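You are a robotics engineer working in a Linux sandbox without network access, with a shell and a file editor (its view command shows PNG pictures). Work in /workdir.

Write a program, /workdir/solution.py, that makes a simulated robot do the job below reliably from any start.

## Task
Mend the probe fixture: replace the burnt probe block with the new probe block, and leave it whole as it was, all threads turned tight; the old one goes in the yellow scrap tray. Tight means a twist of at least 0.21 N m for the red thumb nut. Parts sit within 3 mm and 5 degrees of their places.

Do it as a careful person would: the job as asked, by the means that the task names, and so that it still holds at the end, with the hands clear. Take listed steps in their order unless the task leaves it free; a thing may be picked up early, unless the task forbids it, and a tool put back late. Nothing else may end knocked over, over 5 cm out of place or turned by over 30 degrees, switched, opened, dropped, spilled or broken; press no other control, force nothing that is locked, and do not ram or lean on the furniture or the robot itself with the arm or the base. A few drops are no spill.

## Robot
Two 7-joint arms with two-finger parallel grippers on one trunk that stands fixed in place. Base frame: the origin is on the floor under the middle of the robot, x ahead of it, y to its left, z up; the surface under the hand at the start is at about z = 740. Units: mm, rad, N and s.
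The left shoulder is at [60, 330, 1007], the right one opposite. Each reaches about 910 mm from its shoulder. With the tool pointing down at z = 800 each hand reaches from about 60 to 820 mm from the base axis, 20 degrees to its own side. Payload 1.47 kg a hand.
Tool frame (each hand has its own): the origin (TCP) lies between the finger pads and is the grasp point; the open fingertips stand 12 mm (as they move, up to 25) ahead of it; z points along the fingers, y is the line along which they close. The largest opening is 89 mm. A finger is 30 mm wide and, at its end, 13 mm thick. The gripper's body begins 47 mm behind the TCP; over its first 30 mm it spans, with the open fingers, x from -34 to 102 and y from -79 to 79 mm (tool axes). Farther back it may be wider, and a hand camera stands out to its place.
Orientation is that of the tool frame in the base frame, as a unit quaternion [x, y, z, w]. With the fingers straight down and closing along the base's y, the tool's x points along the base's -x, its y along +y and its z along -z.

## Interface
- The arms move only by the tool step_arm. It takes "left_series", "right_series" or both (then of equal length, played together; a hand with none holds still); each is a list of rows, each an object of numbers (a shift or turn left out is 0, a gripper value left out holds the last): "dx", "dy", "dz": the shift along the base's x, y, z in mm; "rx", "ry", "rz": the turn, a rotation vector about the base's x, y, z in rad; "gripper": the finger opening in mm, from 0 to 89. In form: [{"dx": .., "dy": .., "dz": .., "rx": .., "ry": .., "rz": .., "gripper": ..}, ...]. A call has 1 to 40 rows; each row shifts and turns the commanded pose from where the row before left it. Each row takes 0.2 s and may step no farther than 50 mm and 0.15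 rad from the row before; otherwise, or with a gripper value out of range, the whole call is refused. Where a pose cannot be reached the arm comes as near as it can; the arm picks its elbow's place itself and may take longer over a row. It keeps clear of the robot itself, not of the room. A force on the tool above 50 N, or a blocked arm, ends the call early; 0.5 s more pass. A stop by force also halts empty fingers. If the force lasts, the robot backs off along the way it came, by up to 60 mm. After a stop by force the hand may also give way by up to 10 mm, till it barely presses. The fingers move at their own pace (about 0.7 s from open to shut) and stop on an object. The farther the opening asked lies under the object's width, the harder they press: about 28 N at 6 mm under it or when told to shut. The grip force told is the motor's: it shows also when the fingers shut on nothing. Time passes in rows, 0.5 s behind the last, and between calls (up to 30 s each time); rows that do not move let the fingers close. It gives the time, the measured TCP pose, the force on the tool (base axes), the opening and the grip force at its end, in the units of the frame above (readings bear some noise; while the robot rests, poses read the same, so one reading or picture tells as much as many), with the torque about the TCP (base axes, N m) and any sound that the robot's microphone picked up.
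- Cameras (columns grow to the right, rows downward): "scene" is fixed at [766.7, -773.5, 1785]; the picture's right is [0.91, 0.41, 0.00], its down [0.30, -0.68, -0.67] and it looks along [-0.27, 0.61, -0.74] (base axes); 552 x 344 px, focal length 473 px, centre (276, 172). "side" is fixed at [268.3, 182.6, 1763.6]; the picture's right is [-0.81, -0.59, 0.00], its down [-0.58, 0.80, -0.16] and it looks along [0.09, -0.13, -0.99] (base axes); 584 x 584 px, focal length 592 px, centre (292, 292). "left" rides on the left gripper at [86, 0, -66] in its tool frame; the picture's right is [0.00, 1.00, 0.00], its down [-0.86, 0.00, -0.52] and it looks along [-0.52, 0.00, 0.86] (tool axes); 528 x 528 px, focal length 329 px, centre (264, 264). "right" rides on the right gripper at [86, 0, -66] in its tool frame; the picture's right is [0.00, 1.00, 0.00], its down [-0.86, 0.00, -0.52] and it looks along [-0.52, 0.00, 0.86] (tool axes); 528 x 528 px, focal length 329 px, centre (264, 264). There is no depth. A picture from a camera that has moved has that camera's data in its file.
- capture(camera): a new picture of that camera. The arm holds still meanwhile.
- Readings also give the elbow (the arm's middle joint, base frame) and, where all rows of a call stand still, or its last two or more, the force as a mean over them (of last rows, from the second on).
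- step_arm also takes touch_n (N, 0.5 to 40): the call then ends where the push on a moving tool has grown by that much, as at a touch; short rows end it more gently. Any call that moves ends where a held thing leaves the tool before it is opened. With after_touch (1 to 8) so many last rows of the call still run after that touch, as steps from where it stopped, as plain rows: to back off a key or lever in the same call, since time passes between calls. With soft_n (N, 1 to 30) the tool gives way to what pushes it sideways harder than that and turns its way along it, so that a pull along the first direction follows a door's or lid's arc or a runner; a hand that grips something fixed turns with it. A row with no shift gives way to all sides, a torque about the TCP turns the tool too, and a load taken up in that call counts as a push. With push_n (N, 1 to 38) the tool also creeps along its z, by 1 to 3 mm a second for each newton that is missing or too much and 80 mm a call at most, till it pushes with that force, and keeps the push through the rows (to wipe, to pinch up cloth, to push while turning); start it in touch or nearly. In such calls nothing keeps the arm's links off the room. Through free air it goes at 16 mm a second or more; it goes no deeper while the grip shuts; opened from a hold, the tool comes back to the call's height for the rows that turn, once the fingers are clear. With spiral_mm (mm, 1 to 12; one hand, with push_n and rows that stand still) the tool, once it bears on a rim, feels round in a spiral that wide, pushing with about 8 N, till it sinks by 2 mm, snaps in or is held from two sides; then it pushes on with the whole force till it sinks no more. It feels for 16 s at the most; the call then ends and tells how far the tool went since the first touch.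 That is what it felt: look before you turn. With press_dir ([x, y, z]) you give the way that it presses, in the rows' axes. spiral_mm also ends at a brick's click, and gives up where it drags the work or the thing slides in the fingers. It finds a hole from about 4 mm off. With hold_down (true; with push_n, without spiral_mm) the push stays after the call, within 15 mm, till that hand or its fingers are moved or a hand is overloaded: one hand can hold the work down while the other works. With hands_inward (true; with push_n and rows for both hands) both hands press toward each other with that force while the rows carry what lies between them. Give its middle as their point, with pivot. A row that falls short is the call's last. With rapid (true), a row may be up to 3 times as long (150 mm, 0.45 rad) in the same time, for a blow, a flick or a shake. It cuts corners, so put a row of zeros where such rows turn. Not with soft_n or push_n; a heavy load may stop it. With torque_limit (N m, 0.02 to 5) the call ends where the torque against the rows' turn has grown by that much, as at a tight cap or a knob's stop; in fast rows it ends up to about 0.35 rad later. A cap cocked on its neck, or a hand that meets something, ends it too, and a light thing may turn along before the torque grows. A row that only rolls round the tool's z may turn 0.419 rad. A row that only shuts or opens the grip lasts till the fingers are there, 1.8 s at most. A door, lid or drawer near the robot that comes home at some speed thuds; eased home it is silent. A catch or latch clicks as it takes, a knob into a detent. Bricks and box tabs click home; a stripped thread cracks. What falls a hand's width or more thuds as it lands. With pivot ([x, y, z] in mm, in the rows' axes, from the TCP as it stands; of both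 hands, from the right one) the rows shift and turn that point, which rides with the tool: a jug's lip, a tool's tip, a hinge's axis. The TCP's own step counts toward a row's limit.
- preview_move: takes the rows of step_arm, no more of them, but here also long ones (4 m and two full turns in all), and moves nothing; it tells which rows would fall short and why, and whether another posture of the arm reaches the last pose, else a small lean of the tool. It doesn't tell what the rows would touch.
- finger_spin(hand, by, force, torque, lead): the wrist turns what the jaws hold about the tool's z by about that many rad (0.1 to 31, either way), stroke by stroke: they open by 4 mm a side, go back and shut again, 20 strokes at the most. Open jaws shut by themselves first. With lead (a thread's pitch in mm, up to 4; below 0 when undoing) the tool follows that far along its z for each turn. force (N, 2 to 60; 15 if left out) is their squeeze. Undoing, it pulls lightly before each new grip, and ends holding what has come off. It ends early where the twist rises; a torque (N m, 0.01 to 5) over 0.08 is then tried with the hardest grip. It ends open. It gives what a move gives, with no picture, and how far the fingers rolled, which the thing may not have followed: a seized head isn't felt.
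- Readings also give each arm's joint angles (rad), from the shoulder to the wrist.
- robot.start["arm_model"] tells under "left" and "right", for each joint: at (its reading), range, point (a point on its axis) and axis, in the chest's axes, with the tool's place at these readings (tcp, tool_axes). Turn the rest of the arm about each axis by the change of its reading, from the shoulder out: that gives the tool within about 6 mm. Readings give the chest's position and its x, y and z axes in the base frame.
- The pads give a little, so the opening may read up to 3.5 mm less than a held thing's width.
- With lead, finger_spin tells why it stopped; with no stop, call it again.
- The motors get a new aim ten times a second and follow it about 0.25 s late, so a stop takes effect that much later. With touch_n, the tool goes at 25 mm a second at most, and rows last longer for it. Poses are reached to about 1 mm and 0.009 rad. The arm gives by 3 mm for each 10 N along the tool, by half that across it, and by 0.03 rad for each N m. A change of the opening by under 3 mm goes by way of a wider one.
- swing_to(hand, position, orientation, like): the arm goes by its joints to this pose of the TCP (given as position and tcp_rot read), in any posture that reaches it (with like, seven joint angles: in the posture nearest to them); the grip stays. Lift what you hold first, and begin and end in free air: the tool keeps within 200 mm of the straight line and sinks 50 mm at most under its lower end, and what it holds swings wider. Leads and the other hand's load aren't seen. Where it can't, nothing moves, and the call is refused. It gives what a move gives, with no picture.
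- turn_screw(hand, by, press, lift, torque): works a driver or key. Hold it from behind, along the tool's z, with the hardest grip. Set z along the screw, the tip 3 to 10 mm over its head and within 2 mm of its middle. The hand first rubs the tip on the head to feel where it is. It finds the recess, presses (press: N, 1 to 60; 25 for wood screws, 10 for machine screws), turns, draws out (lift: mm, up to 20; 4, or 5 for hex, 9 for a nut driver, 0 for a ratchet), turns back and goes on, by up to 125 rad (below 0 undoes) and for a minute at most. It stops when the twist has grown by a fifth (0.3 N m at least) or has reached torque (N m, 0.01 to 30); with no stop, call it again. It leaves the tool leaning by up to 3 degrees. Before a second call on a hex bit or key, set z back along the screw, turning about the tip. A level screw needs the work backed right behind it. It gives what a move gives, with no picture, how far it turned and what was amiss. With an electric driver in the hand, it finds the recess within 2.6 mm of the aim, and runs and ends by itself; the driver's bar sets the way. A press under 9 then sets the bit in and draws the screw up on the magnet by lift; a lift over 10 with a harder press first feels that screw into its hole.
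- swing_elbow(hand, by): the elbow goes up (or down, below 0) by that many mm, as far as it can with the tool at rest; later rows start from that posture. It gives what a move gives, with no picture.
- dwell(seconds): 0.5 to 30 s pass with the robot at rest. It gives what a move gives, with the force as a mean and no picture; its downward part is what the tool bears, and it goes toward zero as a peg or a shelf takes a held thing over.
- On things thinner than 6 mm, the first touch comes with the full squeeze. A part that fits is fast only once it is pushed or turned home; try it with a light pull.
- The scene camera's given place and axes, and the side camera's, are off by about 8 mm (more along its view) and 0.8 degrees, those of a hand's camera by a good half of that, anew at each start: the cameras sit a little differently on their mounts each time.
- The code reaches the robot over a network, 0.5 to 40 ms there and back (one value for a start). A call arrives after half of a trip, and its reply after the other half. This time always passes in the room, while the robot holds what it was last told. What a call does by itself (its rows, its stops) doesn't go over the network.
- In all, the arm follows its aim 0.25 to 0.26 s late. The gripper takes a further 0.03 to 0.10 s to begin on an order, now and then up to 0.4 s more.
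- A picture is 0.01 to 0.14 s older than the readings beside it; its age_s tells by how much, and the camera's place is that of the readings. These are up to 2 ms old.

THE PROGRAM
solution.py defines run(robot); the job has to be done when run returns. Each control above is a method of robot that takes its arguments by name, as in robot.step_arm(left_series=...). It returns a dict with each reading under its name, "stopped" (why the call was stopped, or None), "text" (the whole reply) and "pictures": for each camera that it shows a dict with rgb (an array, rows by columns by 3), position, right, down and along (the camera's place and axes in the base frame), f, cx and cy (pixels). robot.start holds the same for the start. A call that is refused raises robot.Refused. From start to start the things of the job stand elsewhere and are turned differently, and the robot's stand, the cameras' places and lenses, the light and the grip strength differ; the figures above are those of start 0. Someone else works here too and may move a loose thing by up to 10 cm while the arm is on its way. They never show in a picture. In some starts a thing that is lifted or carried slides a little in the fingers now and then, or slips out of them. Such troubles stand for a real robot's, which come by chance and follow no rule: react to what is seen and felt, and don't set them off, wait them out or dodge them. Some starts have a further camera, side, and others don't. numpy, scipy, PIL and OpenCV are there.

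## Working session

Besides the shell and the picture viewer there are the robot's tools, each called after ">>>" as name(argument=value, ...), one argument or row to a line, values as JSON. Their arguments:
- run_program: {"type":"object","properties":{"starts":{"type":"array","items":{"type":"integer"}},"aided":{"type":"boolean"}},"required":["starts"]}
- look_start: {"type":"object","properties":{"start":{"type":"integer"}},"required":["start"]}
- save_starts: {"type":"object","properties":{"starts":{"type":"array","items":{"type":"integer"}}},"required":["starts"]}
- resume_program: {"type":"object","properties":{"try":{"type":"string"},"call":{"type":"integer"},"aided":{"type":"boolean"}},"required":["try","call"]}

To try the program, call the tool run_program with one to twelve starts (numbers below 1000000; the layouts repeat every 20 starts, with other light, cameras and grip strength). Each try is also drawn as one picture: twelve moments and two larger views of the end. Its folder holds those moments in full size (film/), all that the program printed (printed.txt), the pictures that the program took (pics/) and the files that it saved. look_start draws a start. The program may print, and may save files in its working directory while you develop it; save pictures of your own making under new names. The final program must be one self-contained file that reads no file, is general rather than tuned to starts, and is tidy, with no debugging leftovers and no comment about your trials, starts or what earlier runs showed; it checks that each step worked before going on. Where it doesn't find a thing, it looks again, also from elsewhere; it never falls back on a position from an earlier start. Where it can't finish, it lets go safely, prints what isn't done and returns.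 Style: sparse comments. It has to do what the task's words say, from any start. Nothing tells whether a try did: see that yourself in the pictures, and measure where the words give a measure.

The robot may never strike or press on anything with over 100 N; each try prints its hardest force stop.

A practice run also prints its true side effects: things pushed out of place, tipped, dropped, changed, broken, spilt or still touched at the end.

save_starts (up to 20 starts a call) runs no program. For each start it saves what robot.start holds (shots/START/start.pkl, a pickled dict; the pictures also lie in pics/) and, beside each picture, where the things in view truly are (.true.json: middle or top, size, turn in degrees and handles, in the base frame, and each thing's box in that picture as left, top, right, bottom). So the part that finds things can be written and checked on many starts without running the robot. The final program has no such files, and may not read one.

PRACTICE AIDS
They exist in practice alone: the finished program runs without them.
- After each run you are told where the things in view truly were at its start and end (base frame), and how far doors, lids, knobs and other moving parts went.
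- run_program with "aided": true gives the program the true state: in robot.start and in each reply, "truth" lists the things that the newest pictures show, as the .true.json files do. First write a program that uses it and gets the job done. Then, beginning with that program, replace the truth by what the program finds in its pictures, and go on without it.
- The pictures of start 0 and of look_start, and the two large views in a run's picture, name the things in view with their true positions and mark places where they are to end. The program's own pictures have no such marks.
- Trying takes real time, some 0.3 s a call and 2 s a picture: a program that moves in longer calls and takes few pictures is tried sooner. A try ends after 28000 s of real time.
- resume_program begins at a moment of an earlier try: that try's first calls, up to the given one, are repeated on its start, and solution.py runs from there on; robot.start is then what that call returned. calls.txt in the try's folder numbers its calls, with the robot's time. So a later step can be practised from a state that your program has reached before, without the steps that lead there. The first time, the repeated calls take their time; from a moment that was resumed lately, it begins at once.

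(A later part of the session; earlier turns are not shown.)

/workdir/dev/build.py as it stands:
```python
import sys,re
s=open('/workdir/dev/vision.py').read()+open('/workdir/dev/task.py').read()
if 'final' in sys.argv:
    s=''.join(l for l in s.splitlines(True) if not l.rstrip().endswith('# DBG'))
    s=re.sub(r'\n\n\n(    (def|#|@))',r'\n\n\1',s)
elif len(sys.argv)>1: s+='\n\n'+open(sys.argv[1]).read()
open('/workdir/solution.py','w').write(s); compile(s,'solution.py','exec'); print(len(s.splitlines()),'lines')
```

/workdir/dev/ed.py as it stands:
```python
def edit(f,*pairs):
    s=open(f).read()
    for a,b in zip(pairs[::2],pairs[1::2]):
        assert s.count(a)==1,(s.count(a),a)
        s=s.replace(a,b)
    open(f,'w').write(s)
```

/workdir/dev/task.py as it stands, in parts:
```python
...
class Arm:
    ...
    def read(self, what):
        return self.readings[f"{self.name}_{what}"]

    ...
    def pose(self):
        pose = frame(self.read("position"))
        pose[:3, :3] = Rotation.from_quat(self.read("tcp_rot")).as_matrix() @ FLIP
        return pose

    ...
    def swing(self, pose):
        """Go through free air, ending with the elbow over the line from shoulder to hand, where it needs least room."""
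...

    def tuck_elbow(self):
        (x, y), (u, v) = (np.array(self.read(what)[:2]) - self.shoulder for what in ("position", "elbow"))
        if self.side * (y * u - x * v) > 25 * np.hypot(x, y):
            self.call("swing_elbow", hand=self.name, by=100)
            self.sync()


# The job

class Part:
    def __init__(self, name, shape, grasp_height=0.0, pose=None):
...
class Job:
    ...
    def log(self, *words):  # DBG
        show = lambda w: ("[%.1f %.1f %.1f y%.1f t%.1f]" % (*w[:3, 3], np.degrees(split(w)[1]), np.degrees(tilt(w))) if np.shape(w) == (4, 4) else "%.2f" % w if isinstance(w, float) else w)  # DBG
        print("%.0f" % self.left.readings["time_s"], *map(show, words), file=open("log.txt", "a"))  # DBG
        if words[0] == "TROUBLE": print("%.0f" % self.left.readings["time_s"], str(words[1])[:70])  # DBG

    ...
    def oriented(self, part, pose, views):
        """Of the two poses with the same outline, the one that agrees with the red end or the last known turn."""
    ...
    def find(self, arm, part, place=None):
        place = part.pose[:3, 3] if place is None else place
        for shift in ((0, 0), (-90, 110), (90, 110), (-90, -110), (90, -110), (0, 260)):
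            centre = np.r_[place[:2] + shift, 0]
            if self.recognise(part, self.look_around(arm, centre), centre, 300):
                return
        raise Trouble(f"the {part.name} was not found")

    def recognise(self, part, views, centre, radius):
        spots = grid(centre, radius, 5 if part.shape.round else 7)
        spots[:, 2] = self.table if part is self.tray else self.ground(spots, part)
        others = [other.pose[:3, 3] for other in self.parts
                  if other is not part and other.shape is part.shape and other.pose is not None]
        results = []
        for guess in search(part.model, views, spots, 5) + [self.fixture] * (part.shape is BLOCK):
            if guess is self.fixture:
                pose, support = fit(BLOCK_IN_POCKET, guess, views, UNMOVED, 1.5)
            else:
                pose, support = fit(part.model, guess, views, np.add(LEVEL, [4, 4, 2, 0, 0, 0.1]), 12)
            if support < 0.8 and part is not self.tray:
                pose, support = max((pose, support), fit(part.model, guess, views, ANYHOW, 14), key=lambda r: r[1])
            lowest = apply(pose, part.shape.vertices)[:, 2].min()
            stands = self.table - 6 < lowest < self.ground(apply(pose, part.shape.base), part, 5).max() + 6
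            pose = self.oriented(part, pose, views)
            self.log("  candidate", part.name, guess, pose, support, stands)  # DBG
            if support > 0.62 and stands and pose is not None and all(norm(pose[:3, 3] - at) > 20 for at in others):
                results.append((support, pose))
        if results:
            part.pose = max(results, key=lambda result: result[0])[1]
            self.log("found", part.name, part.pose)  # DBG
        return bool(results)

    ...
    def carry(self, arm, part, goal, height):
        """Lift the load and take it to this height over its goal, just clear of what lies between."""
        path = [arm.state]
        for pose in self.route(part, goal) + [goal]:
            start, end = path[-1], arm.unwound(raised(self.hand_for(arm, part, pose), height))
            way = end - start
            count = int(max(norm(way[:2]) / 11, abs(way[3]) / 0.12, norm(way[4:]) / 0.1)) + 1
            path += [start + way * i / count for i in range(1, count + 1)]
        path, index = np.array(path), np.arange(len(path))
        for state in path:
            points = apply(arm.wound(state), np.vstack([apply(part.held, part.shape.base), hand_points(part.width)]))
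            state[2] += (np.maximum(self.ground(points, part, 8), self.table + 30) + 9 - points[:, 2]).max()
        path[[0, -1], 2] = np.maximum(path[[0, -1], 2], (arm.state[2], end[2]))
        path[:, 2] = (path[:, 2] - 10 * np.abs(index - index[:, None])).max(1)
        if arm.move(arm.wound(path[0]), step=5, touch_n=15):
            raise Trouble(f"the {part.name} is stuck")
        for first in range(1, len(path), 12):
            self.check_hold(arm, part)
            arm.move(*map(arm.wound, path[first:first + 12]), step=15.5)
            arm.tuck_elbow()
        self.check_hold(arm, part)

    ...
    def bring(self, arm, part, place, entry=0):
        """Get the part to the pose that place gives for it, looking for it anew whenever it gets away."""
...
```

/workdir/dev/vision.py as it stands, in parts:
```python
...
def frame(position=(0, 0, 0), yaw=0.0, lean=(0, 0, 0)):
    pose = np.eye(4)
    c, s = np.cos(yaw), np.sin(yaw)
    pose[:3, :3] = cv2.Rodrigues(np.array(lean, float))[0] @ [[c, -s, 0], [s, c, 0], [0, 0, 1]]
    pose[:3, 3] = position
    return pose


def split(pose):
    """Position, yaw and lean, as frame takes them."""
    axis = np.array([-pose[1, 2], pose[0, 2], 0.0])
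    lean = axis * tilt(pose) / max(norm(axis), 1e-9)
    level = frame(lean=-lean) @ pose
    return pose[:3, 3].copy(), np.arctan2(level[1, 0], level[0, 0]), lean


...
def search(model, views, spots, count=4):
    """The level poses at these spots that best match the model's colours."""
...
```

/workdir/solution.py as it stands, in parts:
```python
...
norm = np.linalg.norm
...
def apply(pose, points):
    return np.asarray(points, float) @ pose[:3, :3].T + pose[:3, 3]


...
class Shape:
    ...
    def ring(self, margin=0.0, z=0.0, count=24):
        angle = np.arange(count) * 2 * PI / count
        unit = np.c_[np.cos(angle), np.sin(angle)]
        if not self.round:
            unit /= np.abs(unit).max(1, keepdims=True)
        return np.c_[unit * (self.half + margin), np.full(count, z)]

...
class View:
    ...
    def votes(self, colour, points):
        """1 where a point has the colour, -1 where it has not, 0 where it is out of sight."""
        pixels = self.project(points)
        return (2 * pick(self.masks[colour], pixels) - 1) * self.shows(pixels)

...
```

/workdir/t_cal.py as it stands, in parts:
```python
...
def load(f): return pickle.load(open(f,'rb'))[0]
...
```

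```bash
cd /workdir && python3 - <<'E'
import sys,re; sys.path.insert(0,'dev')
from ed import edit
s=open('dev/task.py').read()
def between(a,b): return s[s.index(a):s.index(b)]
edit('dev/task.py',
between('\n    def tuck_elbow(self):','\n\n# The job'),'',
'''            arm.tuck_elbow()
''','''            if abs(arm.read("joint angles")[2]) > 0.35:
                arm.swing(arm.aim)
''')
E
cat > dev/tail_hook.py <<'E'
import pickle
def run(robot):
    st = dict(robot.start)
    st.update(robot.dwell(seconds=0.5))
    st.setdefault("arm_model", pickle.load(open("/workdir/shots/11/start.pkl", "rb"))["arm_model"])
    st["pictures"] = {c: robot.capture(camera=c)["pictures"][c] for c in ("left", "right")}
    class R:
        start, Refused = st, robot.Refused
        def __getattr__(self, n): return getattr(robot, n)
    job = Job(R())
    job.table = 740.3
    job.fixture = frame((497.1, 69.7, 790.3), np.radians(90.1))
    job.left.camera.mount = np.array([7.4, 0, 0, -0.001, -0.003, 0.002])
    job.plate.pose = frame((498, 327, 740.3))
    job.nuts[0].pose, job.nuts[1].pose = frame((549, 142, 790.3)), frame((549, -2, 790.3))
    job.find(job.left, job.new, np.array([717, 349, 0]))
    job.bring(job.left, job.new, lambda _: job.fixture, 8)
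    print(open("log.txt").read()[-2500:])
E
python3 dev/build.py dev/tail_hook.py
```

```text
1024 lines
```

>>> resume_program(
  try="021_start71",
  call=197,
)

```text
start 71: the program ran to its end; ended at 437 s after 62 calls; force stops 0; side effects: none; picture: runs/023_start71/film.png
truly, at the start (base frame, mm): new probe block middle [717.0, 349.0, 758.0], turned 124.0 degrees; guard plate middle [497.0, 70.0, 817.0], turned -90.0 degrees; red thumb nut middle [497.0, 142.0, 832.0], turned -90.0 degrees; red thumb nut middle [497.0, -2.0, 832.0], turned -90.0 degrees; burnt probe block middle [497.0, 70.0, 808.0], turned -90.0 degrees; scrap tray top [497.0, -210.0, 744.0], turned -90.0 degrees; yellow scrap tray middle [497.0, -210.0, 754.0], turned -90.0 degrees; leaflet middle [825.0, 41.0, 873.0], turned -106.0 degrees; blue power relay middle [547.0, -410.0, 755.0], turned -78.0 degrees
truly, at the end (base frame, mm): new probe block middle [497.0, 70.0, 808.0], turned -90.0 degrees; guard plate middle [498.0, 327.0, 745.0], turned 1.0 degrees; red thumb nut middle [550.0, 141.0, 799.0], turned -82.0 degrees; red thumb nut middle [549.0, -2.0, 799.0], turned -69.0 degrees; burnt probe block middle [497.0, -210.0, 762.0], turned -90.0 degrees; scrap tray top [497.0, -210.0, 744.0], turned -90.0 degrees; yellow scrap tray middle [497.0, -210.0, 754.0], turned -90.0 degrees; leaflet middle [825.0, 41.0, 873.0], turned -106.0 degrees; blue power relay middle [547.0, -410.0, 755.0], turned -78.0 degrees
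379 the new block was out of reach
362   candidate new block [802.0 329.0 740.3 y130.0 t0.0] [802.6 323.9 739.0 y-54.0 t0.1] 0.89 True
362   candidate new block [802.0 357.0 740.3 y40.0 t0.0] None 0.44 True
362   candidate new block [781.0 343.0 740.3 y130.0 t0.0] None 0.48 True
362   candidate new block [816.0 308.0 740.3 y130.0 t0.0] None 0.57 False
362   candidate new block [802.0 287.0 740.3 y40.0 t0.0] None 0.33 True
362   candidate new block [497.1 69.7 790.3 y90.1 t0.0] None 0.72 True
362 found new block [802.6 323.9 739.0 y-54.0 t0.1]
379 TROUBLE the new block was out of reach
395   candidate new block [733.6 317.9 740.3 y90.0 t0.0] [735.8 321.8 740.4 y-90.3 t0.1] 0.86 True
395   candidate new block [733.6 345.9 740.3 y90.0 t0.0] None 0.53 True
395   candidate new block [712.6 303.9 740.3 y0.0 t0.0] [712.3 299.7 741.1 y-0.3 t1.6] 0.37 True
395   candidate new block [754.6 296.9 740.3 y170.0 t0.0] [759.2 299.3 743.5 y179.8 t0.0] 0.38 True
395   candidate new block [712.6 331.9 740.3 y20.0 t0.0] None 0.37 True
395   candidate new block [497.1 69.7 790.3 y90.1 t0.0] None 0.72 True
395 found new block [735.8 321.8 740.4 y-90.3 t0.1]
395   grasp new block [0.0 0.0 35.5 y0.0 t0.0] 1.12 1.58
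401   track new block [736.0 321.6 740.1 y-90.5 t0.1] 0.74
409   track new block [736.0 321.6 740.1 y-90.4 t0.4] 0.70
410   holds new block [0.0 0.0 -36.3 y0.0 t0.1] 44.00 22.50
427   in hand [-0.6 -0.1 -36.2 y-0.0 t0.2] 0.96 44.00 22.40
433   gap -0.07 [0.4 0.1] [-1.6, 1.4, 0.4]
433   gap -0.07 [0.4 0.1] [-1.6, 1.4, 0.4]
433   gap -0.07 [0.4 0.1] [-1.6, 1.4, 0.4]
437   track new block [497.3 69.3 790.5 y90.0 t0.4] 1.00
```

```bash
cd /workdir && cat > my/stats.py <<'E'
import glob,re,sys,os,numpy as np
for pat in sys.argv[1:]:
  for d in sorted(glob.glob('/workdir/runs/%s_*'%pat)):
    f=d+'/log.txt' if os.path.exists(d+'/log.txt') else d+'/printed.txt'
    t=open(f).read()
    secs=re.split(r'\d+ == ',t)
    pulls=[s.count('pull') for s in secs if 'nut' in s.split('\n')[0]]
    grip=re.findall(r'holds (\w+ \w+) .*\] \S+ (\S+)',t)
    spins=[re.findall(r'spin (\S+) (\d)',s) for s in secs if s.startswith('screw')]
    tr=[float(x) for x in re.findall(r'track .*\] (\S+)',t)]
    m=re.search(r'coarse .*\] (\S+)',t); c=re.search(r'touched (\S+) .*?\] (\S+)',t); rc=re.search(r'right camera .*?\] (\S+)',t)
    print(d[-11:].lstrip('_/'),pulls,'grip',[g for _,g in grip[:3]],'spins',[(len(s),s[-1][0]) if s else None for s in spins],'stop',re.findall(r'stroke (\d+)',t),'coarse',m and m.group(1),'cal',c and c.groups(),rc and rc.group(1),'mintrack',sorted(tr)[:2],'spiral',t.count('spiral'))
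E
python3 my/stats.py 016 017 018 021 022
```

```text
016_start22 [9, 9, 1, 1] grip ['21.30', '22.00', '22.00'] spins [(3, '0.29'), (2, '0.34')] stop ['8', '8'] coarse 0.65 cal ('-3.14', '0.92') None mintrack [0.76, 0.76] spiral 1
016_start23 [9, 10, 1, 1] grip ['20.50', '16.60', '22.50'] spins [(2, '0.34'), (2, '0.34')] stop ['8', '8'] coarse 0.82 cal ('-1.71', '0.94') None mintrack [0.76, 0.82] spiral 3
016_start24 [9, 9, 1, 1] grip ['22.10', '16.50', '22.90'] spins [(2, '0.34'), (2, '0.34')] stop ['8', '8'] coarse 0.73 cal ('-1.26', '0.92') None mintrack [0.0, 0.76] spiral 2
016_start25 [9, 9, 1, 1] grip ['27.40', '27.10', '27.70'] spins [(2, '0.34'), (2, '0.34')] stop ['8', '8'] coarse 0.69 cal ('-1.93', '0.94') None mintrack [0.77, 0.85] spiral 2
016_start26 [9, 9, 1, 1] grip ['27.00', '27.00', '27.40'] spins [(3, '0.29'), (2, '0.34')] stop ['8', '8'] coarse 0.53 cal ('-2.31', '0.91') None mintrack [0.72, 0.72] spiral 1
016_start27 [9, 9, 1, 1] grip ['27.90', '27.30', '27.50'] spins [(3, '0.29'), (3, '0.29')] stop ['8', '8'] coarse 0.68 cal ('-2.11', '0.95') None mintrack [0.0, 0.69] spiral 2
017_start28 [9, 9, 1, 1] grip ['27.50', '26.90', '27.70'] spins [(3, '0.30'), (2, '0.33')] stop ['8', '8'] coarse 0.65 cal ('-8.42', '0.94') 0.96 mintrack [0.75, 0.78] spiral 0
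017_start29 [9, 9, 1, 1] grip ['27.40', '27.40', '27.20'] spins [(2, '0.33'), (2, '0.33')] stop ['8', '8'] coarse 0.77 cal ('4.58', '0.93') 0.95 mintrack [0.73, 0.85] spiral 0
017_start30 [9, 9, 1, 1] grip ['25.50', '25.70', '25.50'] spins [(5, '0.25'), (2, '0.33')] stop ['8', '8'] coarse 0.82 cal ('0.34', '0.94') 0.97 mintrack [0.73, 0.75] spiral 1
017_start31 [9, 9, 1, 1] grip ['27.80', '27.30', '22.00'] spins [(2, '0.33'), (2, '0.33')] stop ['8', '8'] coarse 0.75 cal ('-4.15', '0.93') 0.95 mintrack [0.79, 0.8] spiral 1
017_start32 [9, 9, 1, 1] grip ['27.40', '27.40', '27.50'] spins [(2, '0.33'), (2, '0.33')] stop ['8', '8'] coarse 0.57 cal ('4.46', '0.93') 0.95 mintrack [0.79, 0.84] spiral 0
017_start33 [9, 9, 1, 1] grip ['17.80', '20.60', '21.10'] spins [(2, '0.33'), (2, '0.33')] stop ['8', '8'] coarse 0.75 cal ('5.58', '0.92') 0.95 mintrack [0.7, 0.77] spiral 0
017_start34 [9, 9, 1, 1] grip ['27.50', '27.80', '27.20'] spins [(2, '0.33'), (2, '0.33')] stop ['8', '8'] coarse 0.91 cal ('-2.90', '0.92') 0.97 mintrack [0.69, 0.88] spiral 0
017_start35 [9, 9, 1, 1] grip ['27.60', '27.30', '28.00'] spins [(2, '0.33'), (2, '0.33')] stop ['8', '8'] coarse 0.69 cal ('1.39', '0.94') 0.93 mintrack [0.51, 0.56] spiral 0
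017_start36 [10, 9, 1, 1] grip ['27.10', '27.60', '27.60'] spins [(2, '0.33'), (2, '0.33')] stop ['8', '8'] coarse 0.47 cal ('-6.98', '0.93') 0.94 mintrack [0.57, 0.76] spiral 0
017_start37 [] grip [] spins [] stop [] coarse 0.73 cal None None mintrack [] spiral 0
017_start38 [9, 9, 1, 1] grip ['20.00', '19.40', '19.80'] spins [(3, '0.30'), (2, '0.33')] stop ['8', '8'] coarse 0.74 cal ('-5.41', '0.94') 0.96 mintrack [0.68, 0.73] spiral 0
017_start39 [9, 9, 0] grip ['21.90', '22.00', '22.30'] spins [None] stop [] coarse 0.57 cal ('-0.04', '0.94') 0.95 mintrack [0.0, 0.19] spiral 0
018_start20 [9, 9, 1, 1] grip ['16.50', '16.00', '16.40'] spins [(5, '0.26'), (3, '0.30')] stop ['8', '8'] coarse 0.62 cal ('-2.10', '0.93') 0.96 mintrack [0.7, 0.71] spiral 0
018_start35 [9, 9] grip ['27.50', '27.50', '27.40'] spins [] stop [] coarse 0.69 cal ('-0.20', '0.95') None mintrack [0.98, 0.99] spiral 0
018_start36 [9, 9, 1, 1] grip ['27.30', '26.30', '27.70'] spins [(3, '0.30'), (3, '0.30')] stop ['8', '8'] coarse 0.47 cal ('-9.75', '0.94') 0.95 mintrack [0.0, 0.6] spiral 0
018_start37 [9, 9, 1, 1] grip ['26.10', '28.00', '27.30'] spins [(2, '0.33'), (2, '0.33')] stop ['8', '8'] coarse 0.73 cal ('-11.19', '0.95') 0.96 mintrack [0.11, 0.76] spiral 0
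018_start39 [9, 9, 1, 1] grip ['21.90', '21.90', '22.40'] spins [(2, '0.33'), (2, '0.33')] stop ['8', '8'] coarse 0.57 cal ('1.01', '0.94') 0.95 mintrack [0.77, 0.87] spiral 0
018_start45 [9, 9, 1, 1] grip ['27.50', '27.20', '26.90'] spins [(3, '0.30'), (2, '0.33')] stop ['8', '8'] coarse 0.63 cal ('2.72', '0.94') 0.96 mintrack [0.72, 0.75] spiral 0
018_start47 [9, 9] grip ['25.50', '22.10', '23.30'] spins [] stop [] coarse 0.59 cal ('10.17', '0.93') None mintrack [0.98, 0.99] spiral 0
018_start51 [9, 9, 1, 1] grip ['27.40', '27.60', '28.10'] spins [(2, '0.33'), (2, '0.33')] stop ['8', '8'] coarse 0.68 cal ('2.88', '0.93') 0.92 mintrack [0.71, 0.81] spiral 0
021_start40 [9, 9, 1, 1] grip ['21.90', '22.00', '24.30'] spins [(2, '0.33'), (2, '0.33')] stop ['8', '8'] coarse 0.83 cal ('-8.96', '0.93') 0.95 mintrack [0.75, 0.76] spiral 1
021_start41 [9, 9, 1, 1] grip ['21.80', '22.20', '22.10'] spins [(2, '0.33'), (2, '0.33')] stop ['8', '8'] coarse 0.66 cal ('2.91', '0.91') 0.95 mintrack [0.62, 0.73] spiral 0
021_start42 [9, 9, 1, 1] grip ['21.30', '21.00', '22.00'] spins [(4, '0.28'), (6, '0.25')] stop ['8', '8'] coarse 0.56 cal ('6.36', '0.93') 0.95 mintrack [0.76, 0.86] spiral 0
021_start43 [9, 10, 1, 1] grip ['27.00', '23.90', '27.40'] spins [(2, '0.33'), (3, '0.30')] stop ['8', '8'] coarse 0.58 cal ('-2.35', '0.95') 0.96 mintrack [0.75, 0.77] spiral 0
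021_start44 [9, 9] grip ['21.20', '20.90', '24.00'] spins [] stop [] coarse 0.36 cal ('0.20', '0.92') 0.95 mintrack [0.37, 0.37] spiral 0
021_start46 [9, 9, 1, 1] grip ['26.40', '27.40', '27.60'] spins [(2, '0.33'), (3, '0.30')] stop ['8', '8'] coarse 0.59 cal ('3.78', '0.93') 0.96 mintrack [0.71, 0.81] spiral 0
021_start48 [9, 9, 1, 1] grip ['27.80', '27.40', '27.80'] spins [(2, '0.33'), (2, '0.33')] stop ['8', '8'] coarse 0.35 cal ('-0.70', '0.93') 0.96 mintrack [0.76, 0.8] spiral 0
021_start55 [9, 9, 1, 1] grip ['27.80', '27.30', '27.70'] spins [(2, '0.33'), (2, '0.33')] stop ['8', '8'] coarse 0.61 cal ('-3.51', '0.94') 0.96 mintrack [0.17, 0.52] spiral 0
021_start57 [9, 9] grip ['23.70', '23.00', '23.80'] spins [] stop [] coarse 0.59 cal ('-7.79', '0.94') 0.95 mintrack [0.83, 0.86] spiral 0
021_start65 [9, 9, 1, 1] grip ['22.10', '21.60', '22.30'] spins [(2, '0.33'), (3, '0.30')] stop ['8', '8'] coarse 0.66 cal ('-1.60', '0.94') 0.94 mintrack [0.75, 0.81] spiral 0
021_start67 [9, 9] grip ['27.30', '27.70', '27.60'] spins [] stop [] coarse 0.63 cal ('-1.98', '0.95') 0.95 mintrack [0.72, 0.8] spiral 0
021_start71 [9, 9] grip ['27.80', '27.50', '27.90'] spins [] stop [] coarse 0.61 cal ('4.85', '0.92') 0.96 mintrack [0.0, 0.72] spiral 0
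022_start26 [9, 9, 1, 1] grip ['26.30', '25.00', '27.40'] spins [(3, '0.30'), (2, '0.33')] stop ['8', '8'] coarse 0.53 cal ('3.11', '0.92') 0.96 mintrack [0.7, 0.75] spiral 0
022_start33 [9, 9, 1, 1] grip ['18.60', '20.50', '21.90'] spins [(3, '0.30'), (2, '0.33')] stop ['8', '8'] coarse 0.75 cal ('6.06', '0.93') 0.95 mintrack [0.71, 0.78] spiral 0
022_start44 [9, 9, 1, 1] grip ['21.20', '20.90', '23.70'] spins [(2, '0.33'), (2, '0.33')] stop ['8', '8'] coarse 0.36 cal ('-1.13', '0.92') 0.95 mintrack [0.66, 0.76] spiral 0
022_start51 [9, 9, 1, 1] grip ['27.70', '27.00', '22.30'] spins [(2, '0.33'), (2, '0.33')] stop ['8', '8'] coarse 0.68 cal ('-2.42', '0.92') 0.92 mintrack [0.66, 0.78] spiral 0
022_start55 [10, 9, 1, 1] grip ['27.20', '27.00', '27.80'] spins [(2, '0.33'), (2, '0.33')] stop ['8', '8'] coarse 0.61 cal ('0.07', '0.94') 0.96 mintrack [0.59, 0.67] spiral 0
022_start57 [9, 9, 1, 1] grip ['23.00', '23.10', '19.00'] spins [(4, '0.28'), (2, '0.33')] stop ['8', '8'] coarse 0.59 cal ('-1.47', '0.95') 0.95 mintrack [0.79, 0.82] spiral 0
022_start67 [9, 9, 1, 1] grip ['27.70', '27.20', '23.00'] spins [(3, '0.30'), (2, '0.33')] stop ['8', '8'] coarse 0.63 cal ('-8.22', '0.94') 0.96 mintrack [0.66, 0.75] spiral 0
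022_start71 [9, 9, 1, 1] grip ['27.50', '26.70', '28.00'] spins [(2, '0.33'), (2, '0.33')] stop ['8', '8'] coarse 0.61 cal ('-3.16', '0.92') 0.96 mintrack [0.72, 0.73] spiral 0
```

```bash
cd /workdir && grep -h "spin\|torque stop" runs/021_start42/log.txt runs/022_start57/log.txt runs/018_start20/printed.txt | cut -c1-200; grep -h TIGHTNESS runs/018*/printed.txt; cat runs/02[12]*/log.txt | grep " spin " | sed 's/.*stopped: //; s/.*strokes: .*//' | sort | uniq -c
```

```text
516   torque stop at stroke 8 0.80
536   spin 0.38 0 42.00 |fingers rolled: 2.007|strokes: 3
550   spin 0.33 1 42.40 |fingers rolled: 0.035|strokes: 2|stopped: the twist at the wrist rose to the torque asked for
568   spin 0.30 1 42.20 |fingers rolled: 2.007|strokes: 3
584   spin 0.28 2 42.50 |fingers rolled: 0.017|strokes: 2|stopped: the twist at the wrist rose to the torque asked for
695   torque stop at stroke 8 0.80
715   spin 0.38 0 42.00 |fingers rolled: 2.007|strokes: 3
734   spin 0.33 0 41.60 |fingers rolled: 2.007|strokes: 3
745   spin 0.30 0 41.60 |fingers rolled: 2.007|strokes: 2
760   spin 0.28 1 41.90 |fingers rolled: 0.367|strokes: 2|stopped: the twist at the wrist rose to the torque asked for
770   spin 0.26 1 41.80 |fingers rolled: 2.007|strokes: 2
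785   spin 0.25 2 41.90 |fingers rolled: 0.384|strokes: 2|stopped: the twist at the wrist rose to the torque asked for
503   torque stop at stroke 8 0.80
515   spin 0.38 0 41.80 |fingers rolled: 2.007|strokes: 2
543   spin 0.33 1 41.90 |fingers rolled: 1.414|strokes: 4|stopped: the twist at the wrist rose to the torque asked for
554   spin 0.30 1 42.10 |fingers rolled: 2.007|strokes: 2
572   spin 0.28 2 41.60 |fingers rolled: 1.396|strokes: 3|stopped: the twist at the wrist rose to the torque asked for
680   torque stop at stroke 8 0.80
698   spin 0.38 1 42.50 |fingers rolled: 0.541|strokes: 2|stopped: the twist at the wrist rose to the torque asked for
711   spin 0.33 2 42.10 |fingers rolled: 0.192|strokes: 2|stopped: the twist at the wrist rose to the torque asked for
495   torque stop at stroke 8 0.80
515   spin 0.38 0 42.10 |fingers rolled: 2.007|strokes: 3
527   spin 0.33 0 41.70 |fingers rolled: 2.007|strokes: 2
537   spin 0.30 0 41.80 |fingers rolled: 2.007|strokes: 2
551   spin 0.28 1 41.50 |fingers rolled: 0.017|strokes: 2|stopped: the twist at the wrist rose to the torque asked for
563   spin 0.26 2 41.30 |fingers rolled: 0.017|strokes: 2|stopped: the twist at the wrist rose to the torque asked for
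667   torque stop at stroke 8 0.80
682   spin 0.38 1 42.30 |fingers rolled: 0.367|strokes: 2|stopped: the twist at the wrist rose to the torque asked for
701   spin 0.33 1 41.50 |fingers rolled: 2.007|strokes: 3
715   spin 0.30 2 41.40 |fingers rolled: 0.035|strokes: 2|stopped: the twist at the wrist rose to the torque asked for
TIGHTNESS [0, 58, 30, 18, 11] -110.0
TIGHTNESS [0, 53, 27, 15, 11] -119.0
TIGHTNESS [0, 56, 30, 9, 8] -108.0
TIGHTNESS [0, 58, 26, 18, 13] -123.0
TIGHTNESS [0, 51, 32, 7, 7] -110.0
TIGHTNESS [0, 104, 23, 14, 10] -86.0
TIGHTNESS [0, 105, 31, 8, 8] -102.0
TIGHTNESS [0, 49, 29, 6, 14] -117.0
TIGHTNESS [0, 56, 31, 19, 16] -90.0
TIGHTNESS [0, 95, 23, 17, 9] -81.0
TIGHTNESS [0, 104, 32, 15, 13] -120.0
TIGHTNESS [0, 97, 22, 8, 6] -126.0
     14 
     64 the twist at the wrist rose to the torque asked for
```

```bash
cd /workdir && python3 - <<'E'
import sys,re; sys.path.insert(0,'dev')
from ed import edit
edit('dev/task.py',
'''            pose = self.oriented(part, pose, views)
            self.log("  candidate", part.name, guess, pose, support, stands)  # DBG
            if support > 0.62 and stands and pose is not None and all(norm(pose[:3, 3] - at) > 20 for at in others):
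                results.append((support, pose))
''','''            top = apply(pose, part.shape.ring(-4, part.shape.height))
            coloured = sum(view.votes(part.shape.colour, top).sum() for view in views) > 0
            apart = all(norm(pose[:3, 3] - other) > 20 for other in others)
            self.log("  candidate", part.name, guess, pose, support, stands, [int(view.votes(part.shape.colour, top).sum()) for view in views])  # DBG
            if support > 0.62 and stands and coloured and apart:
                results.append((support, self.oriented(part, pose, views)))
        results = [(support, pose) for support, pose in results if pose is not None]
''')
E
python3 dev/build.py final; awk 'length>120{print FILENAME": "FNR": "length}' solution.py; sed -n '/^class Job/,$p' solution.py | sed -n '60,330p'
```

```text
981 lines
solution.py: 211: 121
solution.py: 267: 121
solution.py: 476: 126
solution.py: 876: 121
        """Move the hand over everything on the bench."""
        up, over = (raised(end, max(0.0, self.table + 145 - end[2, 3])) for end in (arm.aim, pose))
        arm.move(up, *([] if opening is None else [opening]))
        arm.swing(over)
        if over[2, 3] > pose[2, 3]:
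            arm.move(pose)

    def park(self, arm):
        middle = -100 if self.fixture is None else self.fixture[1, 3]
        place = (330, min(middle - 400, -460)) if arm is self.right else (490, middle + 350)
        self.travel(arm, arm.upright((*place, self.table + 300), -1.8))

    def look_around(self, arm, place):
        other = (self.left if arm is self.right else self.right).pose[1, 3]
        y = min(place[1], other - 310) if arm is self.right else np.clip(place[1], other + 310, other + 780)
        offset = np.array([place[0], y]) - arm.shoulder
        position = np.r_[arm.shoulder + offset * np.clip(norm(offset), 420, 590) / norm(offset), self.table + 305]
        wrists = np.array([-2.1, 0.0, 2.1]) * (1 if arm.wrist_for(arm.aim) < 0 else -1)
        views = []
        for wrist in wrists:
            self.travel(arm, arm.upright(position, wrist), None if arm.load or views else 89)
            views.append(arm.look())
            if arm.load:
                views[-1].hide(arm.load.solid, arm.pose @ arm.load.held)
        if arm is self.left and not arm.load:
            self.overviews = self.overviews[:4] + views
        return views

    def find_fixture(self):
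        arm = self.left
        self.park(self.right)
        views = [arm.first_view, self.right.first_view]
        for place in ((450, 0), (520, 200), (420, -150), None):
            guesses = search(ASSEMBLY, views, grid((500, 0, self.table + FIXTURE_HEIGHT), 400, 8), 2)
            fits = [fit(ASSEMBLY, guess, views, [10, 10, 15, 0.001, 0.001, 0.1], 15) for guess in guesses]
            pose, support = max(fits, key=lambda result: result[1], default=(None, 0))
            if support > 0.33 and self.calibrate(pose):
                return
            if place:
                views = self.look_around(arm, place)
        raise Trouble("the fixture was not seen")

    def survey(self, arm, pose):
        views = []
        for wrist, (x, y) in ((-2.2, (0, 55)), (-0.9, (-40, -50)), (0.6, (10, -55)), (2.1, (-40, 50))):
            self.travel(arm, arm.upright(pose[:3, 3] + [0, 0, 150], wrist) @ frame((x, -arm.side * y, 0)))
            views.append(arm.look())
        return views

    def calibrate(self, pose):
        """Measure the fixture and the left camera's mount together, from all sides and by a touch."""
        arm = self.left
        self.table = pose[2, 3] - FIXTURE_HEIGHT
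        views = self.survey(arm, pose)
        arm.camera.mount = np.zeros(6)
        for reach in (15, 6):
            pose, support = fit(ASSEMBLY, pose, views, [10, 10, 10, 1e-4, 1e-4, 0.1], reach, MOUNT)
        pose = toward_red(pose, RED_MARK, views)
        if pose is None or support < 0.6:
            return False
        head = apply(pose @ NUT_SEATS[0], (0, 0, NUT.height + fingertips(0)))
        above = arm.upright(head + [0, 0, 22], STROKE)
        self.travel(arm, above, 0)
        if not arm.move(raised(above, -44), step=2, touch_n=3):
            return False
        shift = arm.pose[2, 3] - head[2]
        arm.move(raised(arm.aim, 15), 89)
        pose = raised(pose, shift)
        self.table = pose[2, 3] - FIXTURE_HEIGHT
        for turn in (PI, 0):
            arm.move(pose @ frame((0, 0, 90), turn))
            views.append(arm.look())
        for reach in (8, 3):
            pose, support = fit(ASSEMBLY, pose, views + [arm.first_view], [5, 5, 0.01, 1e-4, 1e-4, 0.05], reach, MOUNT)
        self.fixture = self.old.pose = pose
        self.plate.pose = pose @ PLATE_SEAT
        for nut, seat in zip(self.nuts, NUT_SEATS):
            nut.pose = pose @ seat
        return support > 0.6

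    def oriented(self, part, pose, views):
        """Of the two poses with the same outline, the one that agrees with the red end or the last known turn."""
        if part.shape is BLOCK:
            red = toward_red(pose, RED_STRIPE, views)
            return pose if red is None and part is self.old else red
        if part.pose is not None and pose[:2, 0] @ part.pose[:2, 0] < 0:
            return pose @ frame(yaw=PI)
        return pose

    def find(self, arm, part, place=None):
        place = part.pose[:3, 3] if place is None else place
        for shift in ((0, 0), (-90, 110), (90, 110), (-90, -110), (90, -110), (0, 260)):
            centre = np.r_[place[:2] + shift, 0]
            if self.recognise(part, self.look_around(arm, centre), centre, 300):
                return
        raise Trouble(f"the {part.name} was not found")

    def recognise(self, part, views, centre, radius):
        spots = grid(centre, radius, 5 if part.shape.round else 7)
        spots[:, 2] = self.table if part is self.tray else self.ground(spots, part)
        others = [other.pose[:3, 3] for other in self.parts
                  if other is not part and other.shape is part.shape and other.pose is not None]
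        results = []
        for guess in search(part.model, views, spots, 5) + [self.fixture] * (part.shape is BLOCK):
            if guess is self.fixture:
                pose, support = fit(BLOCK_IN_POCKET, guess, views, UNMOVED, 1.5)
            else:
                pose, support = fit(part.model, guess, views, np.add(LEVEL, [4, 4, 2, 0, 0, 0.1]), 12)
            if support < 0.8 and part is not self.tray:
                pose, support = max((pose, support), fit(part.model, guess, views, ANYHOW, 14), key=lambda r: r[1])
            lowest = apply(pose, part.shape.vertices)[:, 2].min()
            stands = self.table - 6 < lowest < self.ground(apply(pose, part.shape.base), part, 5).max() + 6
            top = apply(pose, part.shape.ring(-4, part.shape.height))
            coloured = sum(view.votes(part.shape.colour, top).sum() for view in views) > 0
            apart = all(norm(pose[:3, 3] - other) > 20 for other in others)
            if support > 0.62 and stands and coloured and apart:
                results.append((support, self.oriented(part, pose, views)))
        results = [(support, pose) for support, pose in results if pose is not None]
        if results:
            part.pose = max(results, key=lambda result: result[0])[1]
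        return bool(results)

    def track(self, part, view, spread=LEVEL):
        """Update the pose of a part that lies near where it is thought to be."""
        model = BLOCK_IN_POCKET if part.shape is BLOCK and part.off(self.fixture)[0] < 4 else part.model
        pose, support = fit(model, part.pose, [view], UNMOVED, 1.5)
        if support < 0.75:
            pose, support = max((pose, support), fit(model, part.pose, [view], spread, 8), key=lambda r: r[1])
        pose, support = fit(model, pose, [view], spread, 1.5)
        if support > 0.45:
            part.pose = pose
        return support > 0.45

    # Handling things

    def best_grasp(self, arm, part, goal):
        """The hand's pose in the part's frame that leaves most room here and at the goal."""
        turns = np.arange(12) * PI / 6 + split(inv(part.pose) @ self.fixture)[1] if part.shape.round else (0, PI)
        shifts = (0,) if part.shape.round else (0, 12, -12, 24, -24)
        options = []
        for turn in turns:
            for shift in shifts:
                for lift in (0, 3):
                    grasp = frame((shift, 0, part.grasp_height + lift), turn)
                    cost = self.hand_cost(arm, part.pose @ grasp, part) + abs(shift) / 6 + lift
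                    if goal is not None and not part.shape.round:
                        cost += self.hand_cost(arm, goal @ grasp, part)
                    options.append((cost, grasp))
        cost, grasp = min(options, key=lambda option: option[0])
        if cost > 40 or tilt(part.pose) > 0.7:
            raise Trouble(f"the {part.name} lies where it cannot be gripped")
        return grasp

    def draw_near(self, arm, part):
        """With the hand leaning out, hook a part that lies too far off and slide it closer."""
        offset = part.pose[:2, 3] - arm.shoulder
        out = offset / norm(offset)
        beyond = ((apply(part.pose, part.shape.vertices)[:, :2] - arm.shoulder) @ out).max() + 22
        position = np.r_[arm.shoulder + beyond * out, part.pose[2, 3] + 33]
        hook = frame(position, arm.yaw_for(position, 0), (0.6 * out[1], -0.6 * out[0], 0))
        self.travel(arm, raised(hook, 50), 10)
        if not arm.move(hook, step=4, touch_n=5):
            arm.move(frame((*out * (REACH - 50 - norm(offset)), 0)) @ hook, step=4, touch_n=8)
        arm.move(frame((*out * 6, 10)) @ arm.aim, step=4)

    def take(self, arm, part, goal):
        if norm(part.pose[:2, 3] - arm.shoulder) > REACH:
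            self.draw_near(arm, part)
            raise Trouble(f"the {part.name} was out of reach")
        grasp = self.best_grasp(arm, part, goal)
        hand = part.pose @ grasp
        self.travel(arm, hand @ frame((0, 0, 55)), part.open)
        if not self.track(part, arm.look()) or norm((part.pose @ grasp - hand)[:3, 3]) > 15:
            raise Trouble(f"the {part.name} was not where it had been")
        hand = part.pose @ grasp
        arm.settle(hand @ frame((0, 0, part.solid.height + 30 - part.grasp_height)))
        blocked = arm.move(hand, step=4, touch_n=6)
        if blocked or not self.track(part, arm.look()) or norm((part.pose @ grasp - hand)[:3, 3]) > 3:
            arm.move(arm.aim @ frame((0, 0, 40)), step=15)
            raise Trouble(f"the fingers did not get round the {part.name}")
        arm.move(part.shut, rest=1)
        self.note_hold(arm, part)

    def note_hold(self, arm, part):
        if abs(arm.read("opening") - part.width + 1) > 3.5:
            raise Trouble(f"the fingers did not close on the {part.name}")
        (x, _, z), yaw, lean = split(inv(arm.pose) @ part.pose)
        yaw = 0 if part.shape.round else PI * np.round(yaw / PI)
        part.held, arm.load = frame((x, 0, z), yaw, lean * [0, 1, 0]), part
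        part.pose = arm.pose @ part.held

    def still_holds(self, arm):
        """Keep the load's pose up to date; a load that is gone is dropped from the books."""
        part = arm.load
        if part:
            part.pose = arm.pose @ part.held
            if arm.read("opening") < part.width - 5.5:
                arm.load = None
        return arm.load is not None

    def check_hold(self, arm, part):
        if not self.still_holds(arm):
            raise Trouble(f"the {part.name} slipped")

    def measure_hold(self, arm, part):
        view = arm.look()
        pose, support = fit(part.model, arm.pose @ part.held, [view], UNMOVED, 1.5)
        for change in ([0, 0, 0, 0, 0, 0], [0, 0, -4, 0, 0.2, 0], [0, 0, -4, 0, -0.2, 0]):
            if support < 0.75:
                slid, better = fit(part.model, nudged(arm.pose @ part.held, change), [view], SLID, 8)
                if better > support + 0.1:
                    pose, support = slid, better
        if support > 0.4:
            part.held = inv(arm.pose) @ pose
        view.hide(part.solid, arm.pose @ part.held)
        return view

    def route(self, part, goal):
        """Poses that lead a block on or off the fixture lengthwise and beside the studs, where it can stay low."""
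        leaves, arrives = (SLAB.covers(self.fixture, pose[:3, 3]) for pose in (part.pose, goal))
        if part.shape is not BLOCK or leaves == arrives:
            return []
        inner, outer = (inv(self.fixture) @ pose for pose in ((part.pose, goal) if leaves else (goal, part.pose)))
        gate = np.copysign(175, outer[0, 3])
        points = [(inner[0, 3], 52), (gate, 52)] + [(gate, outer[1, 3])] * int(abs(outer[0, 3]) < 175)
        poses = [self.fixture @ frame((x, y, 0), PI * np.round(split(inner)[1] / PI)) for x, y in points]
        return poses if leaves else poses[::-1]

    def carry(self, arm, part, goal, height):
        """Lift the load and take it to this height over its goal, just clear of what lies between."""
        path = [arm.state]
        for pose in self.route(part, goal) + [goal]:
            start, end = path[-1], arm.unwound(raised(self.hand_for(arm, part, pose), height))
            way = end - start
            count = int(max(norm(way[:2]) / 11, abs(way[3]) / 0.12, norm(way[4:]) / 0.1)) + 1
            path += [start + way * i / count for i in range(1, count + 1)]
        path, index = np.array(path), np.arange(len(path))
        for state in path:
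            points = apply(arm.wound(state), np.vstack([apply(part.held, part.shape.base), hand_points(part.width)]))
            state[2] += (np.maximum(self.ground(points, part, 8), self.table + 30) + 9 - points[:, 2]).max()
        path[[0, -1], 2] = np.maximum(path[[0, -1], 2], (arm.state[2], end[2]))
        path[:, 2] = (path[:, 2] - 10 * np.abs(index - index[:, None])).max(1)
        if arm.move(arm.wound(path[0]), step=5, touch_n=15):
            raise Trouble(f"the {part.name} is stuck")
        for first in range(1, len(path), 12):
            self.check_hold(arm, part)
            arm.move(*map(arm.wound, path[first:first + 12]), step=15.5)
            if abs(arm.read("joint angles")[2]) > 0.35:
                arm.swing(arm.aim)
        self.check_hold(arm, part)

    def hand_for(self, arm, part, goal):
        if not part.shape.round:
            return goal @ inv(part.held)
        hands = [goal @ frame(yaw=turn) @ inv(part.held) for turn in np.arange(12) * PI / 6]
        return min(hands, key=lambda hand: self.hand_cost(arm, hand, part)
                   + 0.5 * abs(arm.wrist_for(hand) - arm.wrist_for(arm.aim)))

    def put(self, arm, part, goal, entry):
        """Lower the load to its goal and let go. entry: how far it must slide into or onto something."""
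        self.carry(arm, part, goal, entry + 9)
        view = self.measure_hold(arm, part)
        if part is self.old:
            self.check_tray(arm, view)
        hand = self.hand_for(arm, part, goal)
        if arm.aim[2, 3] > hand[2, 3] + entry + 20:
            if arm.move(raised(hand, entry + 8), step=4, touch_n=6):
                if goal[2, 3] < self.table + 2:
                    self.obstacles.append((PINNED_BLOCK, goal))
                raise Trouble(f"something is in the way of the {part.name}")
        if entry:
```

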